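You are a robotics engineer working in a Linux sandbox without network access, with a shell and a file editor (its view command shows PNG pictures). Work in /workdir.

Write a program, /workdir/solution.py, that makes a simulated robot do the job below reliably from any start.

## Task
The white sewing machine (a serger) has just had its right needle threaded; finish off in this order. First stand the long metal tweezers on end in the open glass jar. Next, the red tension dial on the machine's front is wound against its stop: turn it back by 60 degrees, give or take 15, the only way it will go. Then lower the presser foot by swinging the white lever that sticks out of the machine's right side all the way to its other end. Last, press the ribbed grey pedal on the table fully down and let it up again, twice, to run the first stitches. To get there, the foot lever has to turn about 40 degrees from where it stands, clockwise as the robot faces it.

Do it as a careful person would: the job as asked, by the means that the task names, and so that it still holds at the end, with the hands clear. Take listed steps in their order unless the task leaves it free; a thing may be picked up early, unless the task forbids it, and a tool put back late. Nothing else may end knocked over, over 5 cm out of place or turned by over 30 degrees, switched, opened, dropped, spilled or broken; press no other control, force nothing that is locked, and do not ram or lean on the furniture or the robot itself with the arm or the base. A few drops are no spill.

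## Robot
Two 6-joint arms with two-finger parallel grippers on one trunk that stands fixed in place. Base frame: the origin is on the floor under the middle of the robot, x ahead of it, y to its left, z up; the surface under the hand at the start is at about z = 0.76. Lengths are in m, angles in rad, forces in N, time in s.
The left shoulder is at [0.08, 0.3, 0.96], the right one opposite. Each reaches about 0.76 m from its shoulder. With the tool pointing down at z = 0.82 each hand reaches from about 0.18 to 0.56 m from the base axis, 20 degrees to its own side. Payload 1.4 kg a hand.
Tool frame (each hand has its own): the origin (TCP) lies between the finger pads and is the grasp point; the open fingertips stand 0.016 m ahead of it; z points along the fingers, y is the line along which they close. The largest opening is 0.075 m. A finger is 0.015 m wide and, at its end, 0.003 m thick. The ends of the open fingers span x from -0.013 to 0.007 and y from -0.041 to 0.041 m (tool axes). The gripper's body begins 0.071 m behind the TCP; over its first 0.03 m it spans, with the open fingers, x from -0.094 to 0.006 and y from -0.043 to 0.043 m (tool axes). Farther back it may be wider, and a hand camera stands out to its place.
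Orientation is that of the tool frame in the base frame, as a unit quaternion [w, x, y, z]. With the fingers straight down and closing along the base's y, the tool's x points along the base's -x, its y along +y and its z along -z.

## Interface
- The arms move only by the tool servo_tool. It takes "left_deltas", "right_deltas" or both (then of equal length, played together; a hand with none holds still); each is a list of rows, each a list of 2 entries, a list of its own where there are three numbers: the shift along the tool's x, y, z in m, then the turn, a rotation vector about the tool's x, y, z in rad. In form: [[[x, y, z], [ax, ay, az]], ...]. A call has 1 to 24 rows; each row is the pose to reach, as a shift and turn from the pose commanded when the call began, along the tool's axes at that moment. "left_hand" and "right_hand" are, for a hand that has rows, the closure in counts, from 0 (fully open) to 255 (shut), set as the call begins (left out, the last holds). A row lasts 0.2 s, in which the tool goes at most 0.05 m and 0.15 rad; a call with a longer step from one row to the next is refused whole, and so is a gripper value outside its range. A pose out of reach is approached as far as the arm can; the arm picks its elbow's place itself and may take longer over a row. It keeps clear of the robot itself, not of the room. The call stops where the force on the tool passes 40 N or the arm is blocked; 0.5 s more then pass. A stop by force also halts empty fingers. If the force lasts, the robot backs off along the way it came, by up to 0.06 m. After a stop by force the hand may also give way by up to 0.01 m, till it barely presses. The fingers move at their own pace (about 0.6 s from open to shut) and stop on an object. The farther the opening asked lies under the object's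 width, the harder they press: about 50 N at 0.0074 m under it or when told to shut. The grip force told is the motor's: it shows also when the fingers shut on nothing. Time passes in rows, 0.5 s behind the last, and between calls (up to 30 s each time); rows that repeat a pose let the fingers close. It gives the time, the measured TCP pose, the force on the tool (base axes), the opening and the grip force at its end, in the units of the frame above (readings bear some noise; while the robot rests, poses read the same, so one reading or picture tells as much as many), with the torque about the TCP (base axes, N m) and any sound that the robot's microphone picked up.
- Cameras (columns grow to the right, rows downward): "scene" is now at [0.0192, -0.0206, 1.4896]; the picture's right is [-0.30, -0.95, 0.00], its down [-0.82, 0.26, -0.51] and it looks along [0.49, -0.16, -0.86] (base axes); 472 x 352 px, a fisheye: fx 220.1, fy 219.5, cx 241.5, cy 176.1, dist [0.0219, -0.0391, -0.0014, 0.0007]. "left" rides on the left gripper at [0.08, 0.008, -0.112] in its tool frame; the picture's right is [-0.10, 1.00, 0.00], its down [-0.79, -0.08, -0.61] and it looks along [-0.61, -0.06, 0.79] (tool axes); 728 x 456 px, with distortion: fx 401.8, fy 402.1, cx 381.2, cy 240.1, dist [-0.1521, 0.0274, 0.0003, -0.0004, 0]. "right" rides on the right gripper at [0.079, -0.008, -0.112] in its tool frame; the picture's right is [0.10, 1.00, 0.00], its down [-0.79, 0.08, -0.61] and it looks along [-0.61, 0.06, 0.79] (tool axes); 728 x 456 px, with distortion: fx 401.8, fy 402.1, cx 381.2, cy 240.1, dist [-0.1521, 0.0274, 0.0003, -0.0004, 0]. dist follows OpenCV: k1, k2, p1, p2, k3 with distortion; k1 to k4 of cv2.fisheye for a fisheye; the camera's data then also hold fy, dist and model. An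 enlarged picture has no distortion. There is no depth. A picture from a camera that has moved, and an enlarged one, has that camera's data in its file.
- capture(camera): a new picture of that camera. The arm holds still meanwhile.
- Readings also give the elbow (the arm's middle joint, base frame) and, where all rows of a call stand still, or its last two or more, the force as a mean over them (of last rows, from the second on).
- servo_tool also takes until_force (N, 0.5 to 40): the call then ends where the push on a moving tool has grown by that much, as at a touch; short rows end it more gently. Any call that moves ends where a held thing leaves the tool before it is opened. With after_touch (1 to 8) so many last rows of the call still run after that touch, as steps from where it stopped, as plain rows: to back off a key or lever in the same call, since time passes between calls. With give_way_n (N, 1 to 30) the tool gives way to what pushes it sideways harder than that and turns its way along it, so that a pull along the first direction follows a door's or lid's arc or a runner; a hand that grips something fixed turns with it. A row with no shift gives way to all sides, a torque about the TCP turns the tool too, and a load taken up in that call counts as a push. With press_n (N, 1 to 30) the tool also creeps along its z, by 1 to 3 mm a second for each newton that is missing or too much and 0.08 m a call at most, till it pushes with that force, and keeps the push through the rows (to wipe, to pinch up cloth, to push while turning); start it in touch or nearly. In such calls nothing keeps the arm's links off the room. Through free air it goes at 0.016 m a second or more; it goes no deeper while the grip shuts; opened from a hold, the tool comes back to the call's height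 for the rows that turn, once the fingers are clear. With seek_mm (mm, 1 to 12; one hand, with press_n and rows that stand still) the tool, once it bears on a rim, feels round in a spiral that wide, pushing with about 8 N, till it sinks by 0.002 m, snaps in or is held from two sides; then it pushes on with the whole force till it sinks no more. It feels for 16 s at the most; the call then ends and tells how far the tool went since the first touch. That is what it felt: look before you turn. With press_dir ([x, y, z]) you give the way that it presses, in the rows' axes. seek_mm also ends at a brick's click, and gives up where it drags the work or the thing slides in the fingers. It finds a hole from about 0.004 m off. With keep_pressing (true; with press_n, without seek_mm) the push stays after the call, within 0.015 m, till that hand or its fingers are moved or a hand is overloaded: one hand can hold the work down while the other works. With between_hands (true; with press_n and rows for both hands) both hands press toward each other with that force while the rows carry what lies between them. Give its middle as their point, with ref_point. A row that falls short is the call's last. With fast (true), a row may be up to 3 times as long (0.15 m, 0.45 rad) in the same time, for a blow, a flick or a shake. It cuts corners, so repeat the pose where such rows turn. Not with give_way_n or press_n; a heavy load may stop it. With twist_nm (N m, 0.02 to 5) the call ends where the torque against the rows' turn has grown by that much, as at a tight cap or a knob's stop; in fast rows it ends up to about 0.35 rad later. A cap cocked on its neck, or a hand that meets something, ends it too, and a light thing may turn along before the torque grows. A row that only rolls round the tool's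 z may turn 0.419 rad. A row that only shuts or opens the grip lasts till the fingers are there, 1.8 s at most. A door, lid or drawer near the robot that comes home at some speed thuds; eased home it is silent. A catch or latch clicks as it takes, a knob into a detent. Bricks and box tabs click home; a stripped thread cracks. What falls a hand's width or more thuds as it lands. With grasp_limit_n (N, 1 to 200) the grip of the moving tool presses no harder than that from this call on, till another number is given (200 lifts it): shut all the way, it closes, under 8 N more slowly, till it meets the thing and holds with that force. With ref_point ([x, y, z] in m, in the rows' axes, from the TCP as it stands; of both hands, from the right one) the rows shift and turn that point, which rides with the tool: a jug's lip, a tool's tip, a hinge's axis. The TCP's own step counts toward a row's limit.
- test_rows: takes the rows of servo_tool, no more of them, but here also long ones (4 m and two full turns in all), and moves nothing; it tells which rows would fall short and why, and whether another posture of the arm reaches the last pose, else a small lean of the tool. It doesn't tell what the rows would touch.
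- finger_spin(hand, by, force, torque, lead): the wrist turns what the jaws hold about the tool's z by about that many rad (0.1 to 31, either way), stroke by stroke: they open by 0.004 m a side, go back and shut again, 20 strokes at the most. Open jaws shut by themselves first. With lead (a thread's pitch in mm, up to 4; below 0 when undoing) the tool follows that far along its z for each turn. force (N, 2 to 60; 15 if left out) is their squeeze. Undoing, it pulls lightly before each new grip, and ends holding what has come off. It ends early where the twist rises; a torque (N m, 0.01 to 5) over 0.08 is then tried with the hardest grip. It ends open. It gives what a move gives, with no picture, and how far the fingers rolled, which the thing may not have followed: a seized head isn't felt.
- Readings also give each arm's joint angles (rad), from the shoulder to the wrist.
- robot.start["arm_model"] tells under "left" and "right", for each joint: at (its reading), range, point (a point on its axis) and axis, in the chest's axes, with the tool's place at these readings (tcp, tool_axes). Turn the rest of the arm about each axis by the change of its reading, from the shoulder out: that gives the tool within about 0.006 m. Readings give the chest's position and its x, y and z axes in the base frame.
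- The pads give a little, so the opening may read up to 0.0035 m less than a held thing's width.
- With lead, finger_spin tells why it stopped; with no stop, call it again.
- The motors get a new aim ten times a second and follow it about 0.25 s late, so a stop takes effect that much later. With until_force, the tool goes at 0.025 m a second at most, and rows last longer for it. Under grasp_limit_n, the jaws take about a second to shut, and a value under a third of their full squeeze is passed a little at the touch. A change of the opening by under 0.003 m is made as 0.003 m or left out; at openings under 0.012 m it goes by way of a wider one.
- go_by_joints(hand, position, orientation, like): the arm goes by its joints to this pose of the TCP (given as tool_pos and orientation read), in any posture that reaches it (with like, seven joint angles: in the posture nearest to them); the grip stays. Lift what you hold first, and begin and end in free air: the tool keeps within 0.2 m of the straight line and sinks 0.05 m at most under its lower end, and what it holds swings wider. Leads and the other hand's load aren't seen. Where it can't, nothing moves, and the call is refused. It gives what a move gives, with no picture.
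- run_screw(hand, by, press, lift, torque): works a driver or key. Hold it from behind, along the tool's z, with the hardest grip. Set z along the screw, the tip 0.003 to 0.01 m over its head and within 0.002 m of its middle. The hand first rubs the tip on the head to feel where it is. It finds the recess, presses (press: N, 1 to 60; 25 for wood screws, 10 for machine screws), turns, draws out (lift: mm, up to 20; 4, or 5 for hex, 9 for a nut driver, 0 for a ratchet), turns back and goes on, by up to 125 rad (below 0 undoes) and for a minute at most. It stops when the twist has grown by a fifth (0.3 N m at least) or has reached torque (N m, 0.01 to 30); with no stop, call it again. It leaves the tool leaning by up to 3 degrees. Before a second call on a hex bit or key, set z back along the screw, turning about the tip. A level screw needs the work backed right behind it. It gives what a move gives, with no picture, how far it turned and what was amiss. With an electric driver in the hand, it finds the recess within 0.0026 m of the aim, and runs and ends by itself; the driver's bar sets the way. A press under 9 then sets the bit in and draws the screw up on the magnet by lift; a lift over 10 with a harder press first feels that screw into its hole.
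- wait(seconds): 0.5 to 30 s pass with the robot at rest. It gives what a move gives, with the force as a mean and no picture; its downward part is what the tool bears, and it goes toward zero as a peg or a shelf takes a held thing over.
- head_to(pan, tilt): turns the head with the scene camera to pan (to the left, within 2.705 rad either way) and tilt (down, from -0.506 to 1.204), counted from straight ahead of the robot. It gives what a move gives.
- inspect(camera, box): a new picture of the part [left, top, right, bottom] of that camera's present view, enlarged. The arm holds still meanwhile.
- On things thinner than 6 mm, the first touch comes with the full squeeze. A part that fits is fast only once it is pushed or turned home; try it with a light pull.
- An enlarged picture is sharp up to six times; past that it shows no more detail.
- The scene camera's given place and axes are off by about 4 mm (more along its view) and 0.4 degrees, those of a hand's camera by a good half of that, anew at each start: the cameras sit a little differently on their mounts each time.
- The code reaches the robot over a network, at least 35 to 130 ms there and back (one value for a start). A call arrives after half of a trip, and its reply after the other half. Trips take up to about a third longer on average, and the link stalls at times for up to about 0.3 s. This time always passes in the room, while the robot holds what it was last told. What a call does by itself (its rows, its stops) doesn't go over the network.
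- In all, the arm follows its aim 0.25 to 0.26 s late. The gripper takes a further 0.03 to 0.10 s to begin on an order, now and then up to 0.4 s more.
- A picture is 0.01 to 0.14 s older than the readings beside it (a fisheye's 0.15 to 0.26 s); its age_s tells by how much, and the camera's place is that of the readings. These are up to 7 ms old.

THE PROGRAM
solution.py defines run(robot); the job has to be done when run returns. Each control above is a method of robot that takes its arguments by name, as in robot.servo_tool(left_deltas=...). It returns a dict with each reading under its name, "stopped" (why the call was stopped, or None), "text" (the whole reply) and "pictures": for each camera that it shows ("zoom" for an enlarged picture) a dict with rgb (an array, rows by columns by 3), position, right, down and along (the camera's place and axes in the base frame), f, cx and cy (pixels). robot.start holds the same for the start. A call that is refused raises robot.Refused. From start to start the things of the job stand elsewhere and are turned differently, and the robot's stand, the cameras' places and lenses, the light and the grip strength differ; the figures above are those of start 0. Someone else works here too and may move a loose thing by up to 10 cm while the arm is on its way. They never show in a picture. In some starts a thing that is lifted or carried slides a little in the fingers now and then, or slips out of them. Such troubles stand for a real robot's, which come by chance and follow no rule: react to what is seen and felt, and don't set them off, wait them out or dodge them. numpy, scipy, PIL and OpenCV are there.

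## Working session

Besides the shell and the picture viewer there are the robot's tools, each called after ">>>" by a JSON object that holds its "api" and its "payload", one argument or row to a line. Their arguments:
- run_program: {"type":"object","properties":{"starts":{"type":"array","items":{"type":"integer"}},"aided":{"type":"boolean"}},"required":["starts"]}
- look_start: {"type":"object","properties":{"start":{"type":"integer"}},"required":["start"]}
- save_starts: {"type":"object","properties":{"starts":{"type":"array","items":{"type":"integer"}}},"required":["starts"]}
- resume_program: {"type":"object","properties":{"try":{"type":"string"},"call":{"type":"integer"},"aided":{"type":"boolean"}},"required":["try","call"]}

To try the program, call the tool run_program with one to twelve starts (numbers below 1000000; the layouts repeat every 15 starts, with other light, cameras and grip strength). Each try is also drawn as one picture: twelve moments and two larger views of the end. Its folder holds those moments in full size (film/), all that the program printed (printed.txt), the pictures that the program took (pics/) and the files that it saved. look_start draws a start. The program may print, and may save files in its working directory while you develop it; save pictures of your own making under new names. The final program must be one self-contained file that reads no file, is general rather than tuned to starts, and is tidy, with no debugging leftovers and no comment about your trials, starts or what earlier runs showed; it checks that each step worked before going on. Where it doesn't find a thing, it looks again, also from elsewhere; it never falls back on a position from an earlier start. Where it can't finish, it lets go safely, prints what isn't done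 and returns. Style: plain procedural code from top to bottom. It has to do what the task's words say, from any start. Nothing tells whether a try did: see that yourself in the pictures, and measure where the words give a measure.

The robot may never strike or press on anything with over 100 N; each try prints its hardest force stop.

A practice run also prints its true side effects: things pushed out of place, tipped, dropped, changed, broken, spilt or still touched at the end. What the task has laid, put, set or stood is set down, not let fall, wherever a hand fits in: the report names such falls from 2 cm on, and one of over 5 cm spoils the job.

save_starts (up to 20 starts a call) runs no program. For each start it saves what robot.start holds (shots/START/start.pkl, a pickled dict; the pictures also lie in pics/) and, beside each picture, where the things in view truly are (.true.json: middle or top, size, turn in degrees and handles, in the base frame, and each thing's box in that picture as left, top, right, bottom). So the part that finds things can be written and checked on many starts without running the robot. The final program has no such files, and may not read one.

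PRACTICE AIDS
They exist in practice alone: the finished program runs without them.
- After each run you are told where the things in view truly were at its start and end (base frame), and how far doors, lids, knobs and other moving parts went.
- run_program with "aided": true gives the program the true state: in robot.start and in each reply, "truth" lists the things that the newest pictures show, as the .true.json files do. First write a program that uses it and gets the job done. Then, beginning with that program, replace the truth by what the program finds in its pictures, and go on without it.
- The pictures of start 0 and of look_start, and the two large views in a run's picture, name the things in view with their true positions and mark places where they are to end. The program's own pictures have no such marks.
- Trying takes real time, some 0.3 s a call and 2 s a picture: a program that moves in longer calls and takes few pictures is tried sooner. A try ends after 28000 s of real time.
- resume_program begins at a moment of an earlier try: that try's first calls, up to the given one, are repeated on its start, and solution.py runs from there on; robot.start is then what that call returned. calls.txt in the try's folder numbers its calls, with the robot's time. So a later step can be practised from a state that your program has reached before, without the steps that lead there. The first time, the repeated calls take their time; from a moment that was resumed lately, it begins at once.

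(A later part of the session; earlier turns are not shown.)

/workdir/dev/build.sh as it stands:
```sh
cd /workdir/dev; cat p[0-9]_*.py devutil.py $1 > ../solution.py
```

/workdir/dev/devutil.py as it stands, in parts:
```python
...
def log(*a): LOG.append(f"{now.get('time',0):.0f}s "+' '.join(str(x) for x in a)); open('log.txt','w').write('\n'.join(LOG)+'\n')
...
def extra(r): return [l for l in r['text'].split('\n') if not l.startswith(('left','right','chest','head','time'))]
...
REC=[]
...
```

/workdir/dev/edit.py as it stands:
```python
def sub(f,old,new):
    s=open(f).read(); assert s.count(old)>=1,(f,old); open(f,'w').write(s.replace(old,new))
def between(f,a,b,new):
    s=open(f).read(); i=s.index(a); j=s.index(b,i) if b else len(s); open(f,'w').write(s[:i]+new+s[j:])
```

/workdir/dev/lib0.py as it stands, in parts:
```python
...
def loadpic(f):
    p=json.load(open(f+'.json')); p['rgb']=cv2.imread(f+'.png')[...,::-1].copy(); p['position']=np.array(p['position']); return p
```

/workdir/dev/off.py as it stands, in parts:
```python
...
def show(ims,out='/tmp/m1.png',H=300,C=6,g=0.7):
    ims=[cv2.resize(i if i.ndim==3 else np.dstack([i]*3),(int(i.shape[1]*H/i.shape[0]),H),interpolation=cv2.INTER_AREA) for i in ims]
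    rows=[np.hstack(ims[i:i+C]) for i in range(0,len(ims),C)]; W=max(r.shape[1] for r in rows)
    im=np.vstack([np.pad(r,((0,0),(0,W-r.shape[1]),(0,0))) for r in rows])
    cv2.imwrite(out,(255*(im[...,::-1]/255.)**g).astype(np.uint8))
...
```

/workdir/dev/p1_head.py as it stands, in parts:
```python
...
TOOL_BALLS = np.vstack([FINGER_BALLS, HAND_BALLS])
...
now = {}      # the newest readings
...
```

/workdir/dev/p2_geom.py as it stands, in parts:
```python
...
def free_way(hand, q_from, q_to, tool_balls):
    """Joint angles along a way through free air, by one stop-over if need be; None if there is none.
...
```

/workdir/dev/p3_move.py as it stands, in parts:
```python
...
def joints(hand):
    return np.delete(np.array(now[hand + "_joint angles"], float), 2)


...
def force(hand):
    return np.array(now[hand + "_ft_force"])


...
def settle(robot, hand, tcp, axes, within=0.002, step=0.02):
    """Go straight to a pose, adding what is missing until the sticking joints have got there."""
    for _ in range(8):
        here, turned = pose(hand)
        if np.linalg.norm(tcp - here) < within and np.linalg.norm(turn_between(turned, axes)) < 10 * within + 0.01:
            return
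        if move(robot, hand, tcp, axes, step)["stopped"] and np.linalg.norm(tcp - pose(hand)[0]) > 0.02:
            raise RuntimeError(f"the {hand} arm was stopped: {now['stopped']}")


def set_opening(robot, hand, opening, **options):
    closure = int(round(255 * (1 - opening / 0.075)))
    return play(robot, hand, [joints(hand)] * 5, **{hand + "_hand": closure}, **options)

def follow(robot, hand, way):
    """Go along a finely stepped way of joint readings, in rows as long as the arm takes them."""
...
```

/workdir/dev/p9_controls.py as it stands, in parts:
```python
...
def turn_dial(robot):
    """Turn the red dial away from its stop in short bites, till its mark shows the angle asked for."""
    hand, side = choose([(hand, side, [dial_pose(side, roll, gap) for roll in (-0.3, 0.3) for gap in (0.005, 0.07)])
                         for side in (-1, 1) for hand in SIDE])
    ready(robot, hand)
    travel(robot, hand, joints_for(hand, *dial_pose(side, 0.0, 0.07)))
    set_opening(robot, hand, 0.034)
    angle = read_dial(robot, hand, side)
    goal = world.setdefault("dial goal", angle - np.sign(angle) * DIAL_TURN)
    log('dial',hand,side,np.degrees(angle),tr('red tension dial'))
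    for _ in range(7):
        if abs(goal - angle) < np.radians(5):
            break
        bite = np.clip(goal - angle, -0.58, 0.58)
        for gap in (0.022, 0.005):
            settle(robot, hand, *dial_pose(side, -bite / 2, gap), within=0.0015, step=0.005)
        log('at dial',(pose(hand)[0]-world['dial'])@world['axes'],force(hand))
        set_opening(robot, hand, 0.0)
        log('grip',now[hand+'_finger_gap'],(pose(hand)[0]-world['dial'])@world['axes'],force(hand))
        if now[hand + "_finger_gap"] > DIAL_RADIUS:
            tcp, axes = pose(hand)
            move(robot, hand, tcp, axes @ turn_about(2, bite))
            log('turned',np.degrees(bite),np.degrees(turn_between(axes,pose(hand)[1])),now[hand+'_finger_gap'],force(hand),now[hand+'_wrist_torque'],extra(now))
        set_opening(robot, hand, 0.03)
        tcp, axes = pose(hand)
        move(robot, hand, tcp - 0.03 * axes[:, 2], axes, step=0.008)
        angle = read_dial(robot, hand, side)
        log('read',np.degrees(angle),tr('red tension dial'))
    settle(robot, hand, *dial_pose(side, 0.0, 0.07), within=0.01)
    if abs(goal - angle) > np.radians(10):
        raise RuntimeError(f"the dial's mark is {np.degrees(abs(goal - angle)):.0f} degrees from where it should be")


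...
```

View /tmp/m1.png

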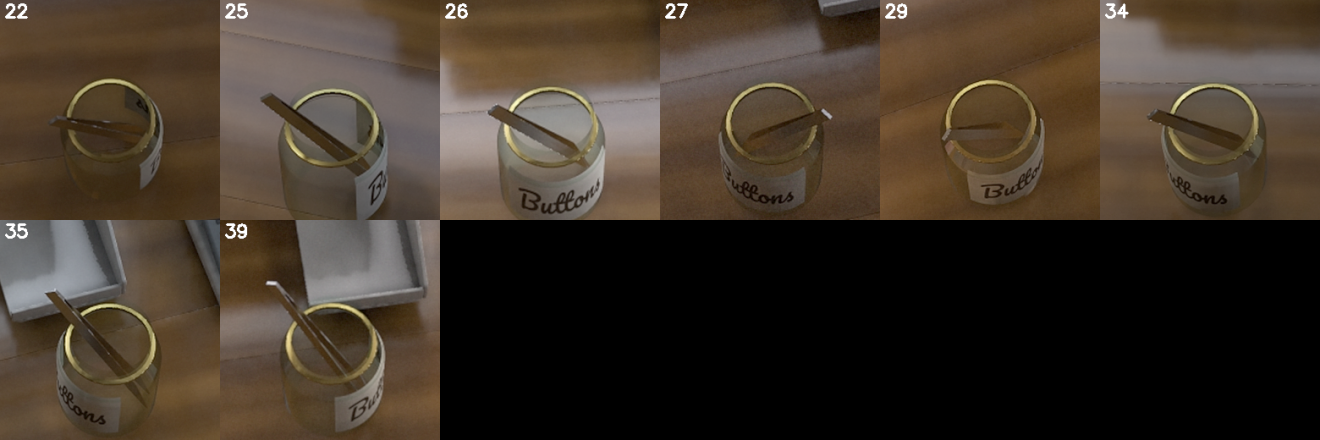

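```bash
cd /workdir; cat > /tmp/a.py <<'E'
exec(open('/workdir/dev/off.py').read())
ims=[]
for r in ('016_start22','016_start25'):
    fs=sorted(glob.glob(f'/workdir/runs/{r}/pics/*_right.png')); print(fs[-6:])
    ims.append(loadpic(fs[-4][:-4])['rgb'])
o=pickle.load(open('/workdir/dev/cal.pkl','rb'))['015_start32']['obs']
for k in (0,1,2,3): ims.append(loadpic(f"/workdir/runs/015_start32/pics/{o[k]['n']:03d}_zoom")['rgb'])
show(ims,H=340,C=2)
E
python3 /tmp/a.py | cut -c1-100
```

```text
['/workdir/runs/016_start22/pics/135_right.png', '/workdir/runs/016_start22/pics/179_right.png', '/w
['/workdir/runs/016_start25/pics/152_right.png', '/workdir/runs/016_start25/pics/198_right.png', '/w
```

View /tmp/m1.png

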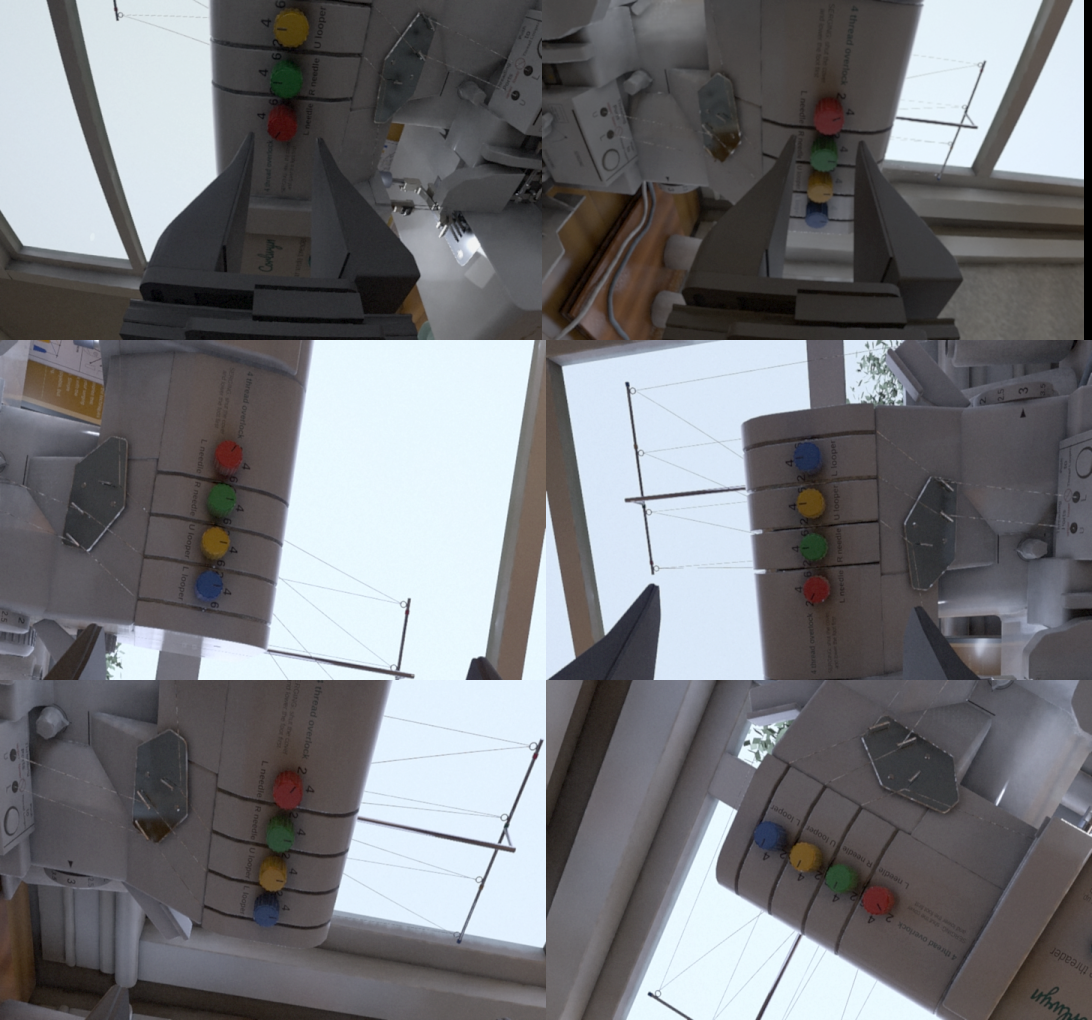

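```bash
cd /workdir/dev; cat > /tmp/ed.py <<'E'
import sys; sys.path.insert(0,'/workdir/dev')
from edit import *
sub('p9_controls.py','set_opening(robot, hand, 0.034)','set_opening(robot, hand, 0.05)')
sub('p9_controls.py','''        set_opening(robot, hand, 0.03)
''','''        set_opening(robot, hand, 0.05)
''')
sub('p3_move.py','''            raise RuntimeError(f"the {hand} arm was stopped: {now['stopped']}")


def set_opening''','''            raise RuntimeError(f"the {hand} arm was stopped: {now['stopped']}")
        if np.linalg.norm(force(hand)) > 20:
            return


def set_opening''')
sub('p3_move.py','until the sticking joints have got there."""','until the sticking joints are there or the hand bears on something."""')
E
python3 /tmp/ed.py; cat > e9.py <<'E'
# fault injection: drop once at the jar's side; tweezers step only
_travel=travel; DONE=[]
def travel(robot,hand,q_to,load=(),within=0.01):
    if len(load) and not DONE:
        DONE.append(1); way=free_way(hand,joints(hand),q_to,np.vstack([TOOL_BALLS,*load])); follow(robot,hand,way[:int(len(way)*FRAC)])
        set_opening(robot,hand,0.04); log('DROP',extra(now)); set_opening(robot,hand,0.0); log('gap',now[hand+'_finger_gap'])
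    _travel(robot,hand,q_to,load,within)
FRAC=0.55
def turn_dial(robot): pass
lower_foot=press_pedal=turn_dial
E
cd ..; sh dev/build.sh e9.py
```

```text
(no output)
```

>>> {"api": "run_program", "payload": {
  "starts": [37,17,41,23],
  "aided": true
}}

```text
start 37: the program ran to its end; ended at 815 s after 655 calls; force stops 0; side effects: button jar was pushed out of place; picture: runs/017_start37/film.png
truly, at the start (base frame, m): tweezers middle [0.269, -0.26, 0.764], turned 133.0 degrees; button jar middle [0.245, -0.032, 0.809], turned 2.0 degrees; foot lever middle [0.662, -0.208, 0.951], turned to 36.0 degrees (shut -8.0, open 36.0); pedal middle [0.442, -0.3, 0.797], turned to -0.0 degrees (shut 0.0, open 12.0); foot control middle [0.442, -0.3, 0.769], turned -90.0 degrees; woven swatch middle [0.44, 0.319, 0.761], its own corners [[0.374, 0.359, 0.761], [0.38, 0.274, 0.761], [0.505, 0.28, 0.761], [0.499, 0.364, 0.761]], 100% lying open; tweezer leg middle [0.278, -0.262, 0.764], turned to -0.0 degrees (shut 0.0, open 5.0); woven swatch middle [0.445, 0.434, 0.761], its own corners [[0.386, 0.483, 0.761], [0.379, 0.399, 0.761], [0.503, 0.385, 0.761], [0.51, 0.469, 0.761]], 100% lying open; serger plug middle [0.435, -0.485, 0.801], turned -90.0 degrees; pin dish middle [0.595, 0.272, 0.771], turned -90.0 degrees; front cover middle [0.517, -0.13, 0.786], turned to 90.0 degrees (shut 0.0, open 90.0); lint brush middle [0.571, 0.419, 0.765], turned -85.0 degrees; needle pack middle [0.635, 0.35, 0.763], turned -96.0 degrees; serger cord middle [0.644, -0.36, 0.792]; looper air button middle [0.614, -0.135, 0.86], slid to -0.0 (shut 0.0, open 0.002); jersey swatch middle [0.44, 0.544, 0.76], its own corners [[0.375, 0.585, 0.76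], [0.379, 0.5, 0.76], [0.504, 0.504, 0.76], [0.5, 0.588, 0.76]], 100% lying open
truly, at the end (base frame, m): tweezers middle [0.275, -0.122, 0.766], turned -155.0 degrees; button jar middle [0.211, 0.033, 0.809], turned 49.0 degrees; foot lever middle [0.662, -0.208, 0.951], turned to 36.0 degrees (shut -8.0, open 36.0); pedal middle [0.442, -0.3, 0.797], turned to -0.0 degrees (shut 0.0, open 12.0)
truly, parts that move: foot lever turns from -8 (shut) to 36 (open) degrees: 36 at the start, 36 to 36 on the way, 36 at the end; pedal turns from 0 (shut) to 12 (open) degrees: -0 at the start, -0 to -0 on the way, -0 at the end; tweezer leg turns from 0 (shut) to 5 (open) degrees: -0 at the start, -0 to 4.6 on the way, -0 at the end; front cover turns from 0 (shut) to 90 (open) degrees: 90 at the start, 90 to 90 on the way, 90 at the end; looper air button slides from 0 (shut) to 2 (open) mm: -0 at the start, -0 to -0 on the way, -0 at the end; threading lever turns from 0 (shut) to 80 (open) degrees: -0 at the start, -0 to -0 on the way, -0 at the end; looper fine-tuning knob turns from -90 (shut) to 50 (open) degrees: -0 at the start, -0 to -0 on the way, -0 at the end; red tension dial turns from -60 (shut) to 60 (open) degrees: -60 at the start, -60 to -60 on the way, -60 at the end
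Trouble at the step 'stand the tweezers in the jar': the tweezers aren't seen in the fingers.
Trouble at the step 'stand the tweezers in the jar': row 1 steps farther than a row can; nothing moved.
Trouble at the step 'stand the tweezers in the jar': the tweezers aren't seen in the fingers.
Trouble at the step 'stand the tweezers in the jar': the tweezers aren't seen in the fingers.
Trouble at the step 'stand the tweezers in the jar': the tweezers aren't seen in the fingers.
Trouble at the step 'stand the tweezers in the jar': the tweezers aren't seen in the fingers.
Trouble at the step 'stand the tweezers in the jar': the tweezers aren't seen in the fingers.
Not done: stand the tweezers in the jar; turn the red dial back; lower the presser foot; press the pedal twice.

start 17: the program ran to its end; ended at 529 s after 432 calls; force stops 0; side effects: none; picture: runs/017_start17/film.png
truly, at the start (base frame, m): button jar middle [0.256, -0.054, 0.809], turned -169.0 degrees; foot lever middle [0.762, -0.258, 0.951], turned to 36.0 degrees (shut -8.0, open 36.0); pedal middle [0.542, -0.35, 0.797], turned to -0.0 degrees (shut 0.0, open 12.0); woven swatch middle [0.54, 0.269, 0.761], its own corners [[0.474, 0.309, 0.761], [0.48, 0.224, 0.761], [0.605, 0.23, 0.761], [0.599, 0.314, 0.761]], 100% lying open; foot control middle [0.542, -0.35, 0.769], turned -90.0 degrees; woven swatch middle [0.545, 0.384, 0.761], its own corners [[0.486, 0.433, 0.761], [0.479, 0.349, 0.761], [0.603, 0.335, 0.761], [0.61, 0.419, 0.761]], 100% lying open; jersey swatch middle [0.54, 0.494, 0.76], its own corners [[0.475, 0.535, 0.76], [0.479, 0.45, 0.76], [0.604, 0.454, 0.76], [0.6, 0.538, 0.76]], 100% lying open; front cover middle [0.617, -0.18, 0.786], turned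 to 90.0 degrees (shut 0.0, open 90.0); serger plug middle [0.535, -0.535, 0.801], turned -90.0 degrees; lint brush middle [0.671, 0.369, 0.765], turned -85.0 degrees; pin dish middle [0.695, 0.222, 0.771], turned -90.0 degrees; fabric offcut middle [0.545, 0.572, 0.761], its own corners [[0.497, 0.582, 0.761], [0.501, 0.558, 0.761], [0.593, 0.563, 0.761], [0.588, 0.588, 0.761]], 100% lying open; threading lever middle [0.696, -0.15, 0.823], turned to -0.0 degrees (shut 0.0, open 80.0); needle pack middle [0.735, 0.3, 0.763], turned -96.0 degrees; fabric offcut middle [0.544, 0.611, 0.761], its own corners [[0.5, 0.633, 0.761], [0.498, 0.609, 0.761], [0.588, 0.591, 0.761], [0.59, 0.615, 0.761]], 100% lying open; needle pack middle [0.739, 0.355, 0.763], turned -89.0 degrees
truly, at the end (base frame, m): tweezers middle [0.259, -0.055, 0.832], turned -64.0 degrees; button jar middle [0.256, -0.054, 0.809], turned -169.0 degrees; foot lever middle [0.762, -0.258, 0.951], turned to 36.0 degrees (shut -8.0, open 36.0); pedal middle [0.542, -0.35, 0.797], turned to -0.0 degrees (shut 0.0, open 12.0)
truly, parts that move: foot lever turns from -8 (shut) to 36 (open) degrees: 36 at the start, 36 to 36 on the way, 36 at the end; pedal turns from 0 (shut) to 12 (open) degrees: -0 at the start, -0 to -0 on the way, -0 at the end; front cover turns from 0 (shut) to 90 (open) degrees: 90 at the start, 90 to 90 on the way, 90 at the end; threading lever turns from 0 (shut) to 80 (open) degrees: -0 at the start, -0 to -0 on the way, -0 at the end; feed dog slides from -3 (shut) to 3 (open) mm: 0 at the start, 0 to 0 on the way, 0 at the end; presser foot slides from -1 (shut) to 5 (open) mm: 5 at the start, 5 to 5 on the way, 5 at the end; red tension dial turns from -60 (shut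) to 60 (open) degrees: -60 at the start, -60 to -60 on the way, -60 at the end; tweezer leg turns from 0 (shut) to 5 (open) degrees: -0 at the start, -0 to 4.6 on the way, -0 at the end
Trouble at the step 'stand the tweezers in the jar': the tweezers aren't seen in the fingers.
Trouble at the step 'stand the tweezers in the jar': the tweezers aren't seen in the fingers.
Trouble at the step 'stand the tweezers in the jar': the tweezers aren't where they were.

start 41: the program ran to its end; ended at 355 s after 301 calls; force stops 0; side effects: none; picture: runs/017_start41/film.png
truly, at the start (base frame, m): tweezers middle [0.419, -0.196, 0.764], turned 29.0 degrees; button jar middle [0.425, -0.034, 0.809], turned -81.0 degrees; foot lever middle [0.762, -0.258, 0.951], turned to 36.0 degrees (shut -8.0, open 36.0); pedal middle [0.542, -0.35, 0.797], turned to -0.0 degrees (shut 0.0, open 12.0); tweezer leg middle [0.415, -0.205, 0.764], turned to -0.0 degrees (shut 0.0, open 5.0); foot control middle [0.542, -0.35, 0.769], turned -90.0 degrees; woven swatch middle [0.54, 0.269, 0.761], its own corners [[0.474, 0.309, 0.761], [0.48, 0.224, 0.761], [0.605, 0.23, 0.761], [0.599, 0.314, 0.761]], 100% lying open; woven swatch middle [0.545, 0.384, 0.761], its own corners [[0.486, 0.433, 0.761], [0.479, 0.349, 0.761], [0.603, 0.335, 0.761], [0.61, 0.419, 0.761]], 100% lying open; front cover middle [0.617, -0.18, 0.786], turned to 90.0 degrees (shut 0.0, open 90.0); jersey swatch middle [0.54, 0.494, 0.76], its own corners [[0.475, 0.535, 0.76], [0.479, 0.45, 0.76], [0.604, 0.454, 0.76], [0.6, 0.538, 0.76]], 100% lying open; serger plug middle [0.535, -0.535, 0.801], turned -90.0 degrees; lint brush middle [0.671, 0.369, 0.765], turned -85.0 degrees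; pin dish middle [0.695, 0.222, 0.771], turned -90.0 degrees; looper air button middle [0.714, -0.185, 0.86], slid to -0.0 (shut 0.0, open 0.002); fabric offcut middle [0.545, 0.572, 0.761], its own corners [[0.497, 0.582, 0.761], [0.501, 0.558, 0.761], [0.593, 0.563, 0.761], [0.588, 0.588, 0.761]], 100% lying open; threading lever middle [0.696, -0.15, 0.823], turned to -0.0 degrees (shut 0.0, open 80.0)
truly, at the end (base frame, m): tweezers middle [0.42, -0.034, 0.831], turned 36.0 degrees; button jar middle [0.425, -0.034, 0.809], turned -81.0 degrees; foot lever middle [0.762, -0.258, 0.951], turned to 36.0 degrees (shut -8.0, open 36.0); pedal middle [0.542, -0.35, 0.797], turned to -0.0 degrees (shut 0.0, open 12.0)
truly, parts that move: foot lever turns from -8 (shut) to 36 (open) degrees: 36 at the start, 36 to 36 on the way, 36 at the end; pedal turns from 0 (shut) to 12 (open) degrees: -0 at the start, -0 to -0 on the way, -0 at the end; tweezer leg turns from 0 (shut) to 5 (open) degrees: -0 at the start, -0 to 4.6 on the way, -0 at the end; front cover turns from 0 (shut) to 90 (open) degrees: 90 at the start, 90 to 90 on the way, 90 at the end; looper air button slides from 0 (shut) to 2 (open) mm: -0 at the start, -0 to -0 on the way, -0 at the end; threading lever turns from 0 (shut) to 80 (open) degrees: -0 at the start, -0 to -0 on the way, -0 at the end; looper fine-tuning knob turns from -90 (shut) to 50 (open) degrees: -0 at the start, -0 to -0 on the way, -0 at the end; feed dog slides from -3 (shut) to 3 (open) mm: 0 at the start, 0 to 0 on the way, 0 at the end
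Trouble at the step 'stand the tweezers in the jar': the tweezers aren't seen in the fingers.

start 23: the program ran to its end; ended at 2168 s after 1115 calls; force stops 0; side effects: tweezers was dropped, not set down; picture: runs/017_start23/film.png
truly, at the start (base frame, m): button jar middle [0.35, -0.09, 0.809], turned 61.0 degrees; foot lever middle [0.662, -0.158, 0.951], turned to 36.0 degrees (shut -8.0, open 36.0); pedal middle [0.442, -0.25, 0.797], turned to -0.0 degrees (shut 0.0, open 12.0); foot control middle [0.442, -0.25, 0.769], turned -90.0 degrees; woven swatch middle [0.44, 0.369, 0.761], its own corners [[0.374, 0.409, 0.761], [0.38, 0.324, 0.761], [0.505, 0.33, 0.761], [0.499, 0.414, 0.761]], 100% lying open; serger plug middle [0.435, -0.435, 0.801], turned -90.0 degrees; woven swatch middle [0.445, 0.484, 0.761], its own corners [[0.386, 0.533, 0.761], [0.379, 0.449, 0.761], [0.503, 0.435, 0.761], [0.51, 0.519, 0.761]], 100% lying open; pin dish middle [0.595, 0.322, 0.771], turned -90.0 degrees; serger cord middle [0.644, -0.31, 0.792]; lint brush middle [0.571, 0.469, 0.765], turned -85.0 degrees; front cover middle [0.517, -0.08, 0.786], turned to 90.0 degrees (shut 0.0, open 90.0); needle pack middle [0.635, 0.4, 0.763], turned -96.0 degrees; foot control cord middle [0.667, -0.238, 0.788]; thread cone middle [0.662, -0.429, 0.84], turned -20.0 degrees; looper air button middle [0.614, -0.085, 0.86], slid to -0.0 (shut 0.0, open 0.002); feed dog middle [0.62, 0.065, 0.869], slid to 0.0 (shut -0.003, open 0.003)
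truly, at the end (base frame, m): button jar middle [0.35, -0.09, 0.809], turned 61.0 degrees; foot lever middle [0.662, -0.158, 0.951], turned to 36.0 degrees (shut -8.0, open 36.0); pedal middle [0.442, -0.25, 0.797], turned to -0.0 degrees (shut 0.0, open 12.0)
truly, parts that move: foot lever turns from -8 (shut) to 36 (open) degrees: 36 at the start, 36 to 36 on the way, 36 at the end; pedal turns from 0 (shut) to 12 (open) degrees: -0 at the start, -0 to -0 on the way, -0 at the end; front cover turns from 0 (shut) to 90 (open) degrees: 90 at the start, 90 to 90 on the way, 90 at the end; looper air button slides from 0 (shut) to 2 (open) mm: -0 at the start, -0 to -0 on the way, -0 at the end; feed dog slides from -3 (shut) to 3 (open) mm: 0 at the start, 0 to 0 on the way, 0 at the end; threading lever turns from 0 (shut) to 80 (open) degrees: -0 at the start, -0 to -0 on the way, -0 at the end; looper fine-tuning knob turns from -90 (shut) to 50 (open) degrees: -0 at the start, -0 to -0 on the way, -0 at the end; needle bar slides from 0 (shut) to 25 (open) mm: 0 at the start, 0 to 0 on the way, 0 at the end
Trouble at the step 'stand the tweezers in the jar': the tweezers aren't seen in the fingers.
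Trouble at the step 'stand the tweezers in the jar': the tweezers can't be found.
Trouble at the step 'stand the tweezers in the jar': the tweezers can't be found.
Trouble at the step 'stand the tweezers in the jar': the tweezers can't be found.
Trouble at the step 'stand the tweezers in the jar': the tweezers can't be found.
Trouble at the step 'stand the tweezers in the jar': the tweezers can't be found.
Trouble at the step 'stand the tweezers in the jar': the tweezers can't be brought to the jar from where they lie.
Not done: stand the tweezers in the jar; turn the red dial back; lower the presser foot; press the pedal twice.
```

```bash
cd /workdir; grep -v ' push \|jar seen\| find ' runs/017_start37/log.txt | sed -n '/DROP/,$p' | cut -c1-185 | head -64
```

```text
158s DROP ['heard: thud']
160s gap 0.0
169s over 0.0 tip err tool [144.3459  42.1375 -62.1391] dir [ 0.0276  0.9398 -0.3407] tip-jar [-41.418  -99.3966 -38.3824]
169s strip 0.51
169s TROUBLE the tweezers aren't seen in the fingers ['5.40 times; it has an f, cx and cy of its own'] [0.274, -0.106, 0.766] [0.245, -0.032, 0.809]
188s strip 0.11
206s tw found [ 0.2816 -0.1118  0.764 ] [0.274, -0.106, 0.766]
206s [(0.45, 'left', (1, 1, -0.08)), (0.45, 'right', (1, 1, -0.08)), (0.08, 'right', (1, 1, 0.05))]
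271s jar [ 0.245  -0.0342  0.858 ] by hand 0.6196017265319824 [ 0.2514 -0.0286  0.858 ] [0.245, -0.032, 0.809]
278s tw by hand 0.85 [ 0.2816 -0.107   0.764 ] -158.99999999999997 [0.274, -0.106, 0.766] -161.0
278s [(0.56, 'left', (1, 1, -0.08)), (0.18, 'left', (1, 1, 0.05)), (0.06, 'left', (1, -1, 0.35))]
289s tw low 0.83 [ 0.2832 -0.1078  0.764 ] -160.5 [0.274, -0.106, 0.766]
299s down [ 0.0003 -0.0007  0.0082] [ 6.2 -7.6 -2. ]
301s shut [-0.0006 -0.0005  0.0073] 0.007
306s lifted 0.007 tip err tool [ 6.2648  2.0587 -1.941 ] dir [ 0.9873  0.0069 -0.1587] tip-jar [ -40.9718 -100.3828   79.7354]
306s place (np.float64(4.4505895925855405), np.float64(0.17453292519943295), 0.07)
318s over 0.007 tip err tool [ 1.415  -4.8905 -7.4172] dir [ 0.9865  0.0082 -0.1636] tip-jar [ 3.7522 11.4072 83.5218]
318s strip 0.79
318s held 0.79 [-0.7571  0.      3.0703] [ 0.9813 -0.     -0.1922]
324s mouth 0.007 tip err tool [ 1.8751 -8.0206  4.9285] dir [ 0.987   0.0036 -0.1609] tip-jar [-4.6802  2.4391 26.7663]
324s strip 0.54
324s held 0.54 [-13.7155  -0.       4.1092] [ 0.983   0.     -0.1837]
349s TROUBLE row 1 steps farther than a row can; nothing moved [] [0.155, -0.068, 0.935] [0.213, 0.024, 0.812]
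389s tw found [ 0.2816 -0.1142  0.764 ] [0.274, -0.108, 0.766]
389s [(0.47, 'right', (1, 1, -0.08)), (0.47, 'left', (1, 1, -0.08)), (0.43, 'left', (1, -1, 0.35)), (0.05, 'right', (1, 1, 0.05))]
401s jar [0.2186 0.0386 0.858 ] by hand 0.41336819529533386 [0.2074 0.0354 0.858 ] [0.211, 0.033, 0.809]
404s tw by hand 0.82 [ 0.2696 -0.1126  0.764 ] -158.0 [0.274, -0.108, 0.766] -160.0
404s [(0.38, 'right', (1, 1, -0.08)), (0.2, 'right', (1, 1, 0.05))]
414s tw low 0.84 [ 0.2712 -0.1102  0.764 ] -158.99999999999997 [0.274, -0.108, 0.766]
424s down [-0.0002  0.0008  0.0033] [-2.5 -2.7  2.8]
426s shut [0.0006 0.0022 0.0032] 0.007
430s lifted 0.007 tip err tool [-2.6382  0.7994 -0.3473] dir [ 0.9904  0.0164 -0.1371] tip-jar [ -11.8957 -175.7933   78.6597]
430s place (np.float64(1.8325957145940461), np.float64(0.3490658503988659), -0.07)
442s over 0.007 tip err tool [ 3.7301  0.3801 -7.542 ] dir [ 0.985  -0.012  -0.1724] tip-jar [-2.8223 -5.9747 81.3144]
442s strip 0.44
442s TROUBLE the tweezers aren't seen in the fingers ['5.33 times; it has an f, cx and cy of its own'] [0.199, 0.058, 0.958] [0.211, 0.033, 0.809]
458s strip 0.3
476s tw found [ 0.2832 -0.1158  0.764 ] [0.275, -0.11, 0.766]
476s [(0.47, 'left', (1, 1, -0.08)), (0.4, 'left', (1, -1, 0.35)), (0.19, 'right', (1, 1, -0.08)), (0.06, 'right', (1, 1, 0.05))]
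487s jar [0.2074 0.0354 0.858 ] by hand 0.7788183689117432 [0.2114 0.025  0.858 ] [0.211, 0.033, 0.809]
491s tw by hand 0.84 [ 0.2824 -0.1126  0.764 ] -157.0 [0.275, -0.11, 0.766] -159.0
491s [(0.53, 'left', (1, 1, -0.08)), (0.44, 'left', (1, -1, 0.35)), (0.15, 'left', (1, 1, 0.05))]
501s tw low 0.82 [ 0.2848 -0.1126  0.764 ] -158.5 [0.275, -0.11, 0.766]
509s down [-0.0008 -0.0023  0.0061] [-3.5  4.8  3.5]
510s shut [-0.0008 -0.0024  0.0064] 0.007
516s lifted 0.007 tip err tool [ 4.1918  3.4272 -0.7848] dir [ 0.9871  0.0152 -0.1591] tip-jar [  -3.2591 -172.1732   79.8694]
516s place (np.float64(4.4505895925855405), np.float64(0.3490658503988659), -0.07)
528s over 0.007 tip err tool [-0.2687 -4.0312 -5.9948] dir [ 0.9867  0.0157 -0.1618] tip-jar [-3.7649 -0.9858 84.8908]
528s strip 0.16
528s TROUBLE the tweezers aren't seen in the fingers ['5.28 times; it has an f, cx and cy of its own'] [0.198, 0.002, 0.962] [0.211, 0.033, 0.809]
547s strip 0.3
565s tw found [ 0.284  -0.1158  0.764 ] [0.276, -0.11, 0.766]
565s [(0.34, 'left', (1, 1, -0.08)), (0.22, 'left', (1, -1, 0.35)), (0.19, 'right', (1, 1, -0.08)), (0.16, 'right', (1, 1, 0.05))]
576s jar [0.2114 0.025  0.858 ] by hand 0.7611532211303711 [0.2122 0.025  0.858 ] [0.211, 0.033, 0.809]
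579s tw by hand 0.85 [ 0.2824 -0.1126  0.764 ] -156.00000000000003 [0.276, -0.11, 0.766] -158.0
579s [(0.34, 'left', (1, 1, -0.08)), (0.22, 'left', (1, 1, 0.05)), (0.22, 'left', (1, -1, 0.35))]
591s tw low 0.81 [ 0.284  -0.1134  0.764 ] -157.00000000000003 [0.276, -0.11, 0.766]
603s down [-0.0009 -0.0002  0.0073] [ 0.1 -0.3  0.6]
604s shut [-0.0011  0.0001  0.0073] 0.007
609s lifted 0.007 tip err tool [5.1729 2.4544 1.4557] dir [ 0.9904  0.0111 -0.1376] tip-jar [  -4.6883 -173.7649   71.5792]
609s place (np.float64(4.4505895925855405), np.float64(0.3490658503988659), -0.07)
621s over 0.007 tip err tool [-0.4052 -5.4249 -5.2766] dir [ 0.9868  0.012  -0.1617] tip-jar [-2.8923 -1.4001 85.6926]
621s strip 0.18
621s TROUBLE the tweezers aren't seen in the fingers ['5.28 times; it has an f, cx and cy of its own'] [0.199, 0.002, 0.963] [0.211, 0.033, 0.809]
```

```bash
cd /workdir; grep -v ' push \|jar seen' runs/017_start23/log.txt | sed -n '/DROP/,$p' | cut -c1-150 | head -14; echo; grep -v ' push \|jar seen\| find ' runs/017_start17/log.txt | sed -n '/DROP/,$p' | cut -c1-170 | head -34; echo;  grep -v ' push \|jar seen\| find ' runs/017_start41/log.txt | sed -n '/DROP/,$p' | cut -c1-170 | head -20
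```

```text
166s DROP ['heard: thud']
168s gap 0.0
177s over 0.0 tip err tool [ 125.1251 -267.1746   34.5798] dir [ 0.1795 -0.7312 -0.6581] tip-jar [ 228.9752 -136.7084  -45.    ]
177s strip 0.43
177s TROUBLE the tweezers aren't seen in the fingers ['5.82 times; it has an f, cx and cy of its own'] [0.557, -0.155, 0.764] [0.35, -0.09, 0.809]
194s strip 0.2
199s find jar 0.94 [ 0.3452 -0.0913  0.858 ]
286s hand find tweezers 0.32 [ 0.1563 -0.3169  0.767 ]
297s hand find tweezers 0.31 [ 0.2867 -0.3025  0.767 ]
307s hand find tweezers 0.37 [ 0.3481 -0.1253  0.764 ]
316s hand find tweezers 0.32 [ 0.3665 -0.1093  0.767 ]
326s hand find tweezers 0.36 [ 0.3384 -0.0601  0.767 ]
335s hand find tweezers 0.32 [ 0.4888 -0.0065  0.767 ]
400s hand find tweezers 0.45 [ 0.1006 -0.1086  0.767 ]

138s DROP ['heard: thud']
140s gap 0.0
149s over 0.0 tip err tool [ 86.9647 -64.1967 127.613 ] dir [ 0.3489  0.7041 -0.6184] tip-jar [ 79.0066  68.8609 -47.6424]
149s strip 0.47
149s TROUBLE the tweezers aren't seen in the fingers ['5.46 times; it has an f, cx and cy of its own'] [0.4, 0.052, 0.766] [0.256, -0.054, 0.809]
166s strip 0.37
210s tw found [0.4032 0.0519 0.764 ] [0.4, 0.052, 0.766]
210s [(0.63, 'left', (-1, 1, -0.08)), (0.28, 'left', (-1, 1, 0.05))]
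274s jar [ 0.2522 -0.0467  0.858 ] by hand 0.6987850069999695 [ 0.2554 -0.0619  0.858 ] [0.256, -0.054, 0.809]
281s tw by hand 0.8 [0.4032 0.0527 0.764 ] 30.5 [0.4, 0.052, 0.766] 30.0
281s [(0.63, 'left', (-1, 1, -0.08)), (0.27, 'left', (-1, 1, 0.05))]
290s tw low 0.82 [0.388  0.0471 0.764 ] 29.499999999999996 [0.4, 0.052, 0.766]
293s tw low 0.73 [0.3736 0.0375 0.764 ] 27.999999999999996 [0.4, 0.052, 0.766]
296s tw low 0.7 [0.3584 0.0271 0.764 ] 29.499999999999996 [0.4, 0.052, 0.766]
308s down [ 0.0004 -0.0012  0.0028] [ 8.4 -2.8 -2.7]
310s shut [-0.0001 -0.0013  0.0021] 0.0069
314s lifted 0.0069 tip err tool [-29.1378   2.5148   8.2146] dir [ 1.      0.005  -0.0067] tip-jar [75.8302 73.1738 72.1956]
314s place (np.float64(4.1887902047863905), np.float64(0.3490658503988659), -0.07)
326s over 0.0069 tip err tool [-25.6521  -7.9007  11.8467] dir [ 1.     -0.0086 -0.0043] tip-jar [-14.522  -21.5366 103.818 ]
326s strip 0.25
326s TROUBLE the tweezers aren't seen in the fingers ['5.39 times; it has an f, cx and cy of its own'] [0.231, -0.093, 0.985] [0.256, -0.054, 0.809]
345s strip 0.18
363s tw found [0.4032 0.0527 0.764 ] [0.4, 0.053, 0.766]
363s [(0.34, 'left', (-1, 1, -0.08)), (0.17, 'left', (-1, 1, 0.05))]
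375s jar [ 0.2554 -0.0619  0.858 ] by hand 0.7106440663337708 [ 0.2618 -0.0619  0.858 ] [0.256, -0.054, 0.809]
378s tw by hand 0.78 [0.404  0.0543 0.764 ] 28.5 [0.4, 0.053, 0.766] 28.0
378s [(0.46, 'left', (-1, 1, -0.08)), (0.2, 'left', (-1, 1, 0.05))]
388s tw low 0.83 [0.388  0.0487 0.764 ] 26.5 [0.4, 0.053, 0.766]
394s tw low 0.74 [0.3712 0.0383 0.764 ] 27.5 [0.4, 0.053, 0.766]
397s tw low 0.7 [0.408  0.0519 0.764 ] 31.5 [0.4, 0.053, 0.766]
397s TROUBLE the tweezers aren't where they were ['taken'] [0.4, 0.053, 0.766] [0.256, -0.054, 0.809]
406s strip 0.21
424s tw found [0.4032 0.0527 0.764 ] [0.4, 0.053, 0.766]
424s [(0.46, 'left', (-1, 1, -0.08)), (0.19, 'left', (-1, 1, 0.05))]

162s DROP ['heard: thud']
164s gap 0.0
173s over 0.0 tip err tool [-177.4394   34.2858   -8.7691] dir [-0.1987  0.9464 -0.2546] tip-jar [  63.7791 -104.7522  -45.    ]
173s strip 0.48
173s TROUBLE the tweezers aren't seen in the fingers ['6.24 times; it has an f, cx and cy of its own'] [0.414, -0.133, 0.764] [0.425, -0.034, 0.809]
190s strip 0.29
208s tw found [ 0.4151 -0.1326  0.767 ] [0.414, -0.133, 0.764]
208s [(0.88, 'left', (1, -1, 0.35)), (0.49, 'right', (1, -1, 0.35))]
272s jar [ 0.4287 -0.0318  0.858 ] by hand 0.7361515760421753 [ 0.4247 -0.031   0.858 ] [0.425, -0.034, 0.809]
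274s tw by hand 0.83 [ 0.4063 -0.1334  0.767 ] -6.500000000000017 [0.414, -0.133, 0.764] -6.0
274s [(0.92, 'left', (1, -1, 0.35))]
285s tw low 0.98 [ 0.4143 -0.1382  0.767 ] -7.000000000000017 [0.414, -0.133, 0.764]
287s tw low 0.97 [ 0.4135 -0.1382  0.767 ] -7.000000000000017 [0.414, -0.133, 0.764]
296s down [0.0002 0.0012 0.0049] [ 1.1 -3.1  1.8]
298s shut [0.0004 0.002  0.0048] 0.0016
304s lifted 0.0016 tip err tool [1.4291 1.7639 5.3714] dir [-0.9374  0.0109  0.348 ] tip-jar [  63.5601 -110.0296   66.8529]
304s place (np.float64(4.4505895925855405), np.float64(0.17453292519943295), 0.07)
314s over 0.0016 tip err tool [ 2.6898 -1.0611 -2.2147] dir [-0.9385 -0.0123  0.3451] tip-jar [-2.5302  3.5659 87.9784]
314s strip 0.72
314s held 0.72 [-14.8657  -0.       0.1037] [-0.9268  0.      0.3755]
```

```bash
cd /workdir; sed -n '/^324s held/,/^349s TROUBLE/p' runs/017_start37/log.txt | cut -c1-150; awk '$2>322 && $2<375' runs/017_start37/calls.txt | cut -c1-80 | tr '\n' ';'; cat > /tmp/a.py <<'E'
exec(open('/workdir/dev/off.py').read())
R=pickle.load(open('/workdir/runs/017_start37/REC.pkl','rb'))
ims=[e['picture']['rgb'] for e in R if e['name'] in('over','mouth')][:5]
R=pickle.load(open('/workdir/runs/017_start17/REC.pkl','rb'))
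ims+=[e['picture']['rgb'] for e in R if e['name'] in('low',)][1:4]
show(ims,H=300,C=5)
E
python3 /tmp/a.py
```

```text
324s held 0.54 [-13.7155  -0.       4.1092] [ 0.983   0.     -0.1837]
329s push 0 [ 0.2359 -0.1005  2.7283] [0.  1.3 0.2] [-0.4  0.5  1.4] []
331s push 0 [-0.8394  1.0763 -0.38  ] [ 0.4  1.8 -0.3] [-0.8 -0.1  1. ] []
332s push 0 [-0.8394  1.0763 -0.38  ] [ 0.4  1.8 -0.3] [-0.3  0.6  2. ] []
333s push 2 [-2.4117  1.4143  0.2495] [ 0.4  1.9 -0.3] [ 0.5 -1.7 -0.7] []
334s push 3 [-3.177   2.5406  0.4195] [ 0.4  2.  -0.5] [ 1.2 -1.3  0.2] []
334s push 5 [-5.286   4.6967  0.7317] [ 0.8  2.2 -0.3] [ 0.2 -1.8 -4.3] []
336s push 5 [-7.3313  6.3127  0.7114] [ 0.8  2.3 -0.4] [ 1.4 -1.8 -4.7] []
336s push 4 [-9.4886  9.094   0.66  ] [ 1.1  2.1 -0.1] [ 2.  -1.1 -2.2] []
338s push 6 [-13.0375  11.5818   1.006 ] [ 1.1  2.2 -0.2] [ 1.5 -3.3 -3. ] []
338s push 4 [-14.7917  16.3054   1.3198] [1.3 2.2 0.7] [-1.3 -0.6 -1.2] []
339s push 5 [-16.822   17.0745   1.741 ] [1.3 2.2 0.8] [ 2.  -2.4 -2.9] []
340s push 4 [-20.305   19.7561   1.4805] [1.6 2.4 0.9] [ 1.5 -2.1 -4. ] []
341s push 5 [-25.1884  24.2394   1.4156] [2.  2.4 0.4] [-0.3 -0.1  2.3] []
342s push 6 [-30.9042  28.5171   1.8481] [2.5 2.6 0.3] [ 1.5 -2.1 -1.2] []
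342s push 5 [-38.0463  33.8416   2.3416] [3.2 2.6 0.1] [ 2.2 -2.5 -1.7] []
343s push 3 [-52.2247  44.3505   2.4355] [ 4.3  2.7 -0.2] [ 2.3 -3.2 -4.4] []
344s push 2 [-61.4542  49.6236   3.0081] [ 5.   2.4 -0.2] [ 1.7 -2.5 -3.5] []
345s push 0 [-70.8485  55.1935   4.4776] [ 5.1  2.3 -0.2] [ 4.3 -1.3 -4.3] []
346s push 0 [-84.3147  54.8927  18.8437] [3.7 1.1 3.4] [4.6 0.8 2.2] []
346s push 0 [-86.1253  52.217   18.5911] [3.3 1.2 3.5] [ 7.6 -2.1 -3.6] []
347s push 0 [-86.3592  52.0959  19.2714] [3.4 1.1 3.7] [ 6.2 -0.8 -2. ] []
348s push 0 [-87.8895  51.3368  20.8585] [3.7 0.9 4.1] [ 5.6 -1.  -1.1] []
349s push 0 [-94.0778 -59.8142  63.7184] [ 7.7  6.3 -3.4] [-1.6  5.  -0.3] []
349s TROUBLE row 1 steps farther than a row can; nothing moved [] [0.155, -0.068, 0.935] [0.213, 0.024, 0.812]
258 323.1 s head_to;259 324.2 s wait;260 324.2 s capture;261 324.3 s inspect;262 326.6 s servo_tool;263 327.6 s servo_tool;264 328.4 s servo_tool;265 329.4 s servo_tool;266 330.6 s servo_tool;267 331.6 s servo_tool;268 332.6 s servo_tool;269 333.5 s servo_tool;270 334.5 s servo_tool;271 335.5 s servo_tool;272 336.5 s servo_tool;273 337.5 s servo_tool;274 338.5 s servo_tool;275 339.3 s servo_tool;276 340.0 s servo_tool;277 340.8 s servo_tool;278 341.6 s servo_tool;279 342.4 s servo_tool;280 343.2 s servo_tool;281 344.0 s servo_tool;282 344.8 s servo_tool;283 345.6 s servo_tool;284 346.3 s servo_tool;285 347.1 s servo_tool;286 347.9 s servo_tool;287 349.1 s servo_tool;288 350.2 s servo_tool;289 355.0 s servo_tool;290 355.7 s servo_tool;291 357.7 s servo_tool;292 358.5 s servo_tool;293 359.3 s servo_tool;294 360.1 s servo_tool;295 361.7 s servo_tool;296 363.6 s servo_tool;297 364.5 s servo_tool;298 368.7 s servo_tool;299 369.8 s head_to;300 370.9 s wait;301 370.9 s capture;302 371.0 s inspect;303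 372.2 s head_to;304 373.2 s wait;305 373.3 s capture;306 373.4 s inspect;307 374.8 s head_to;
```

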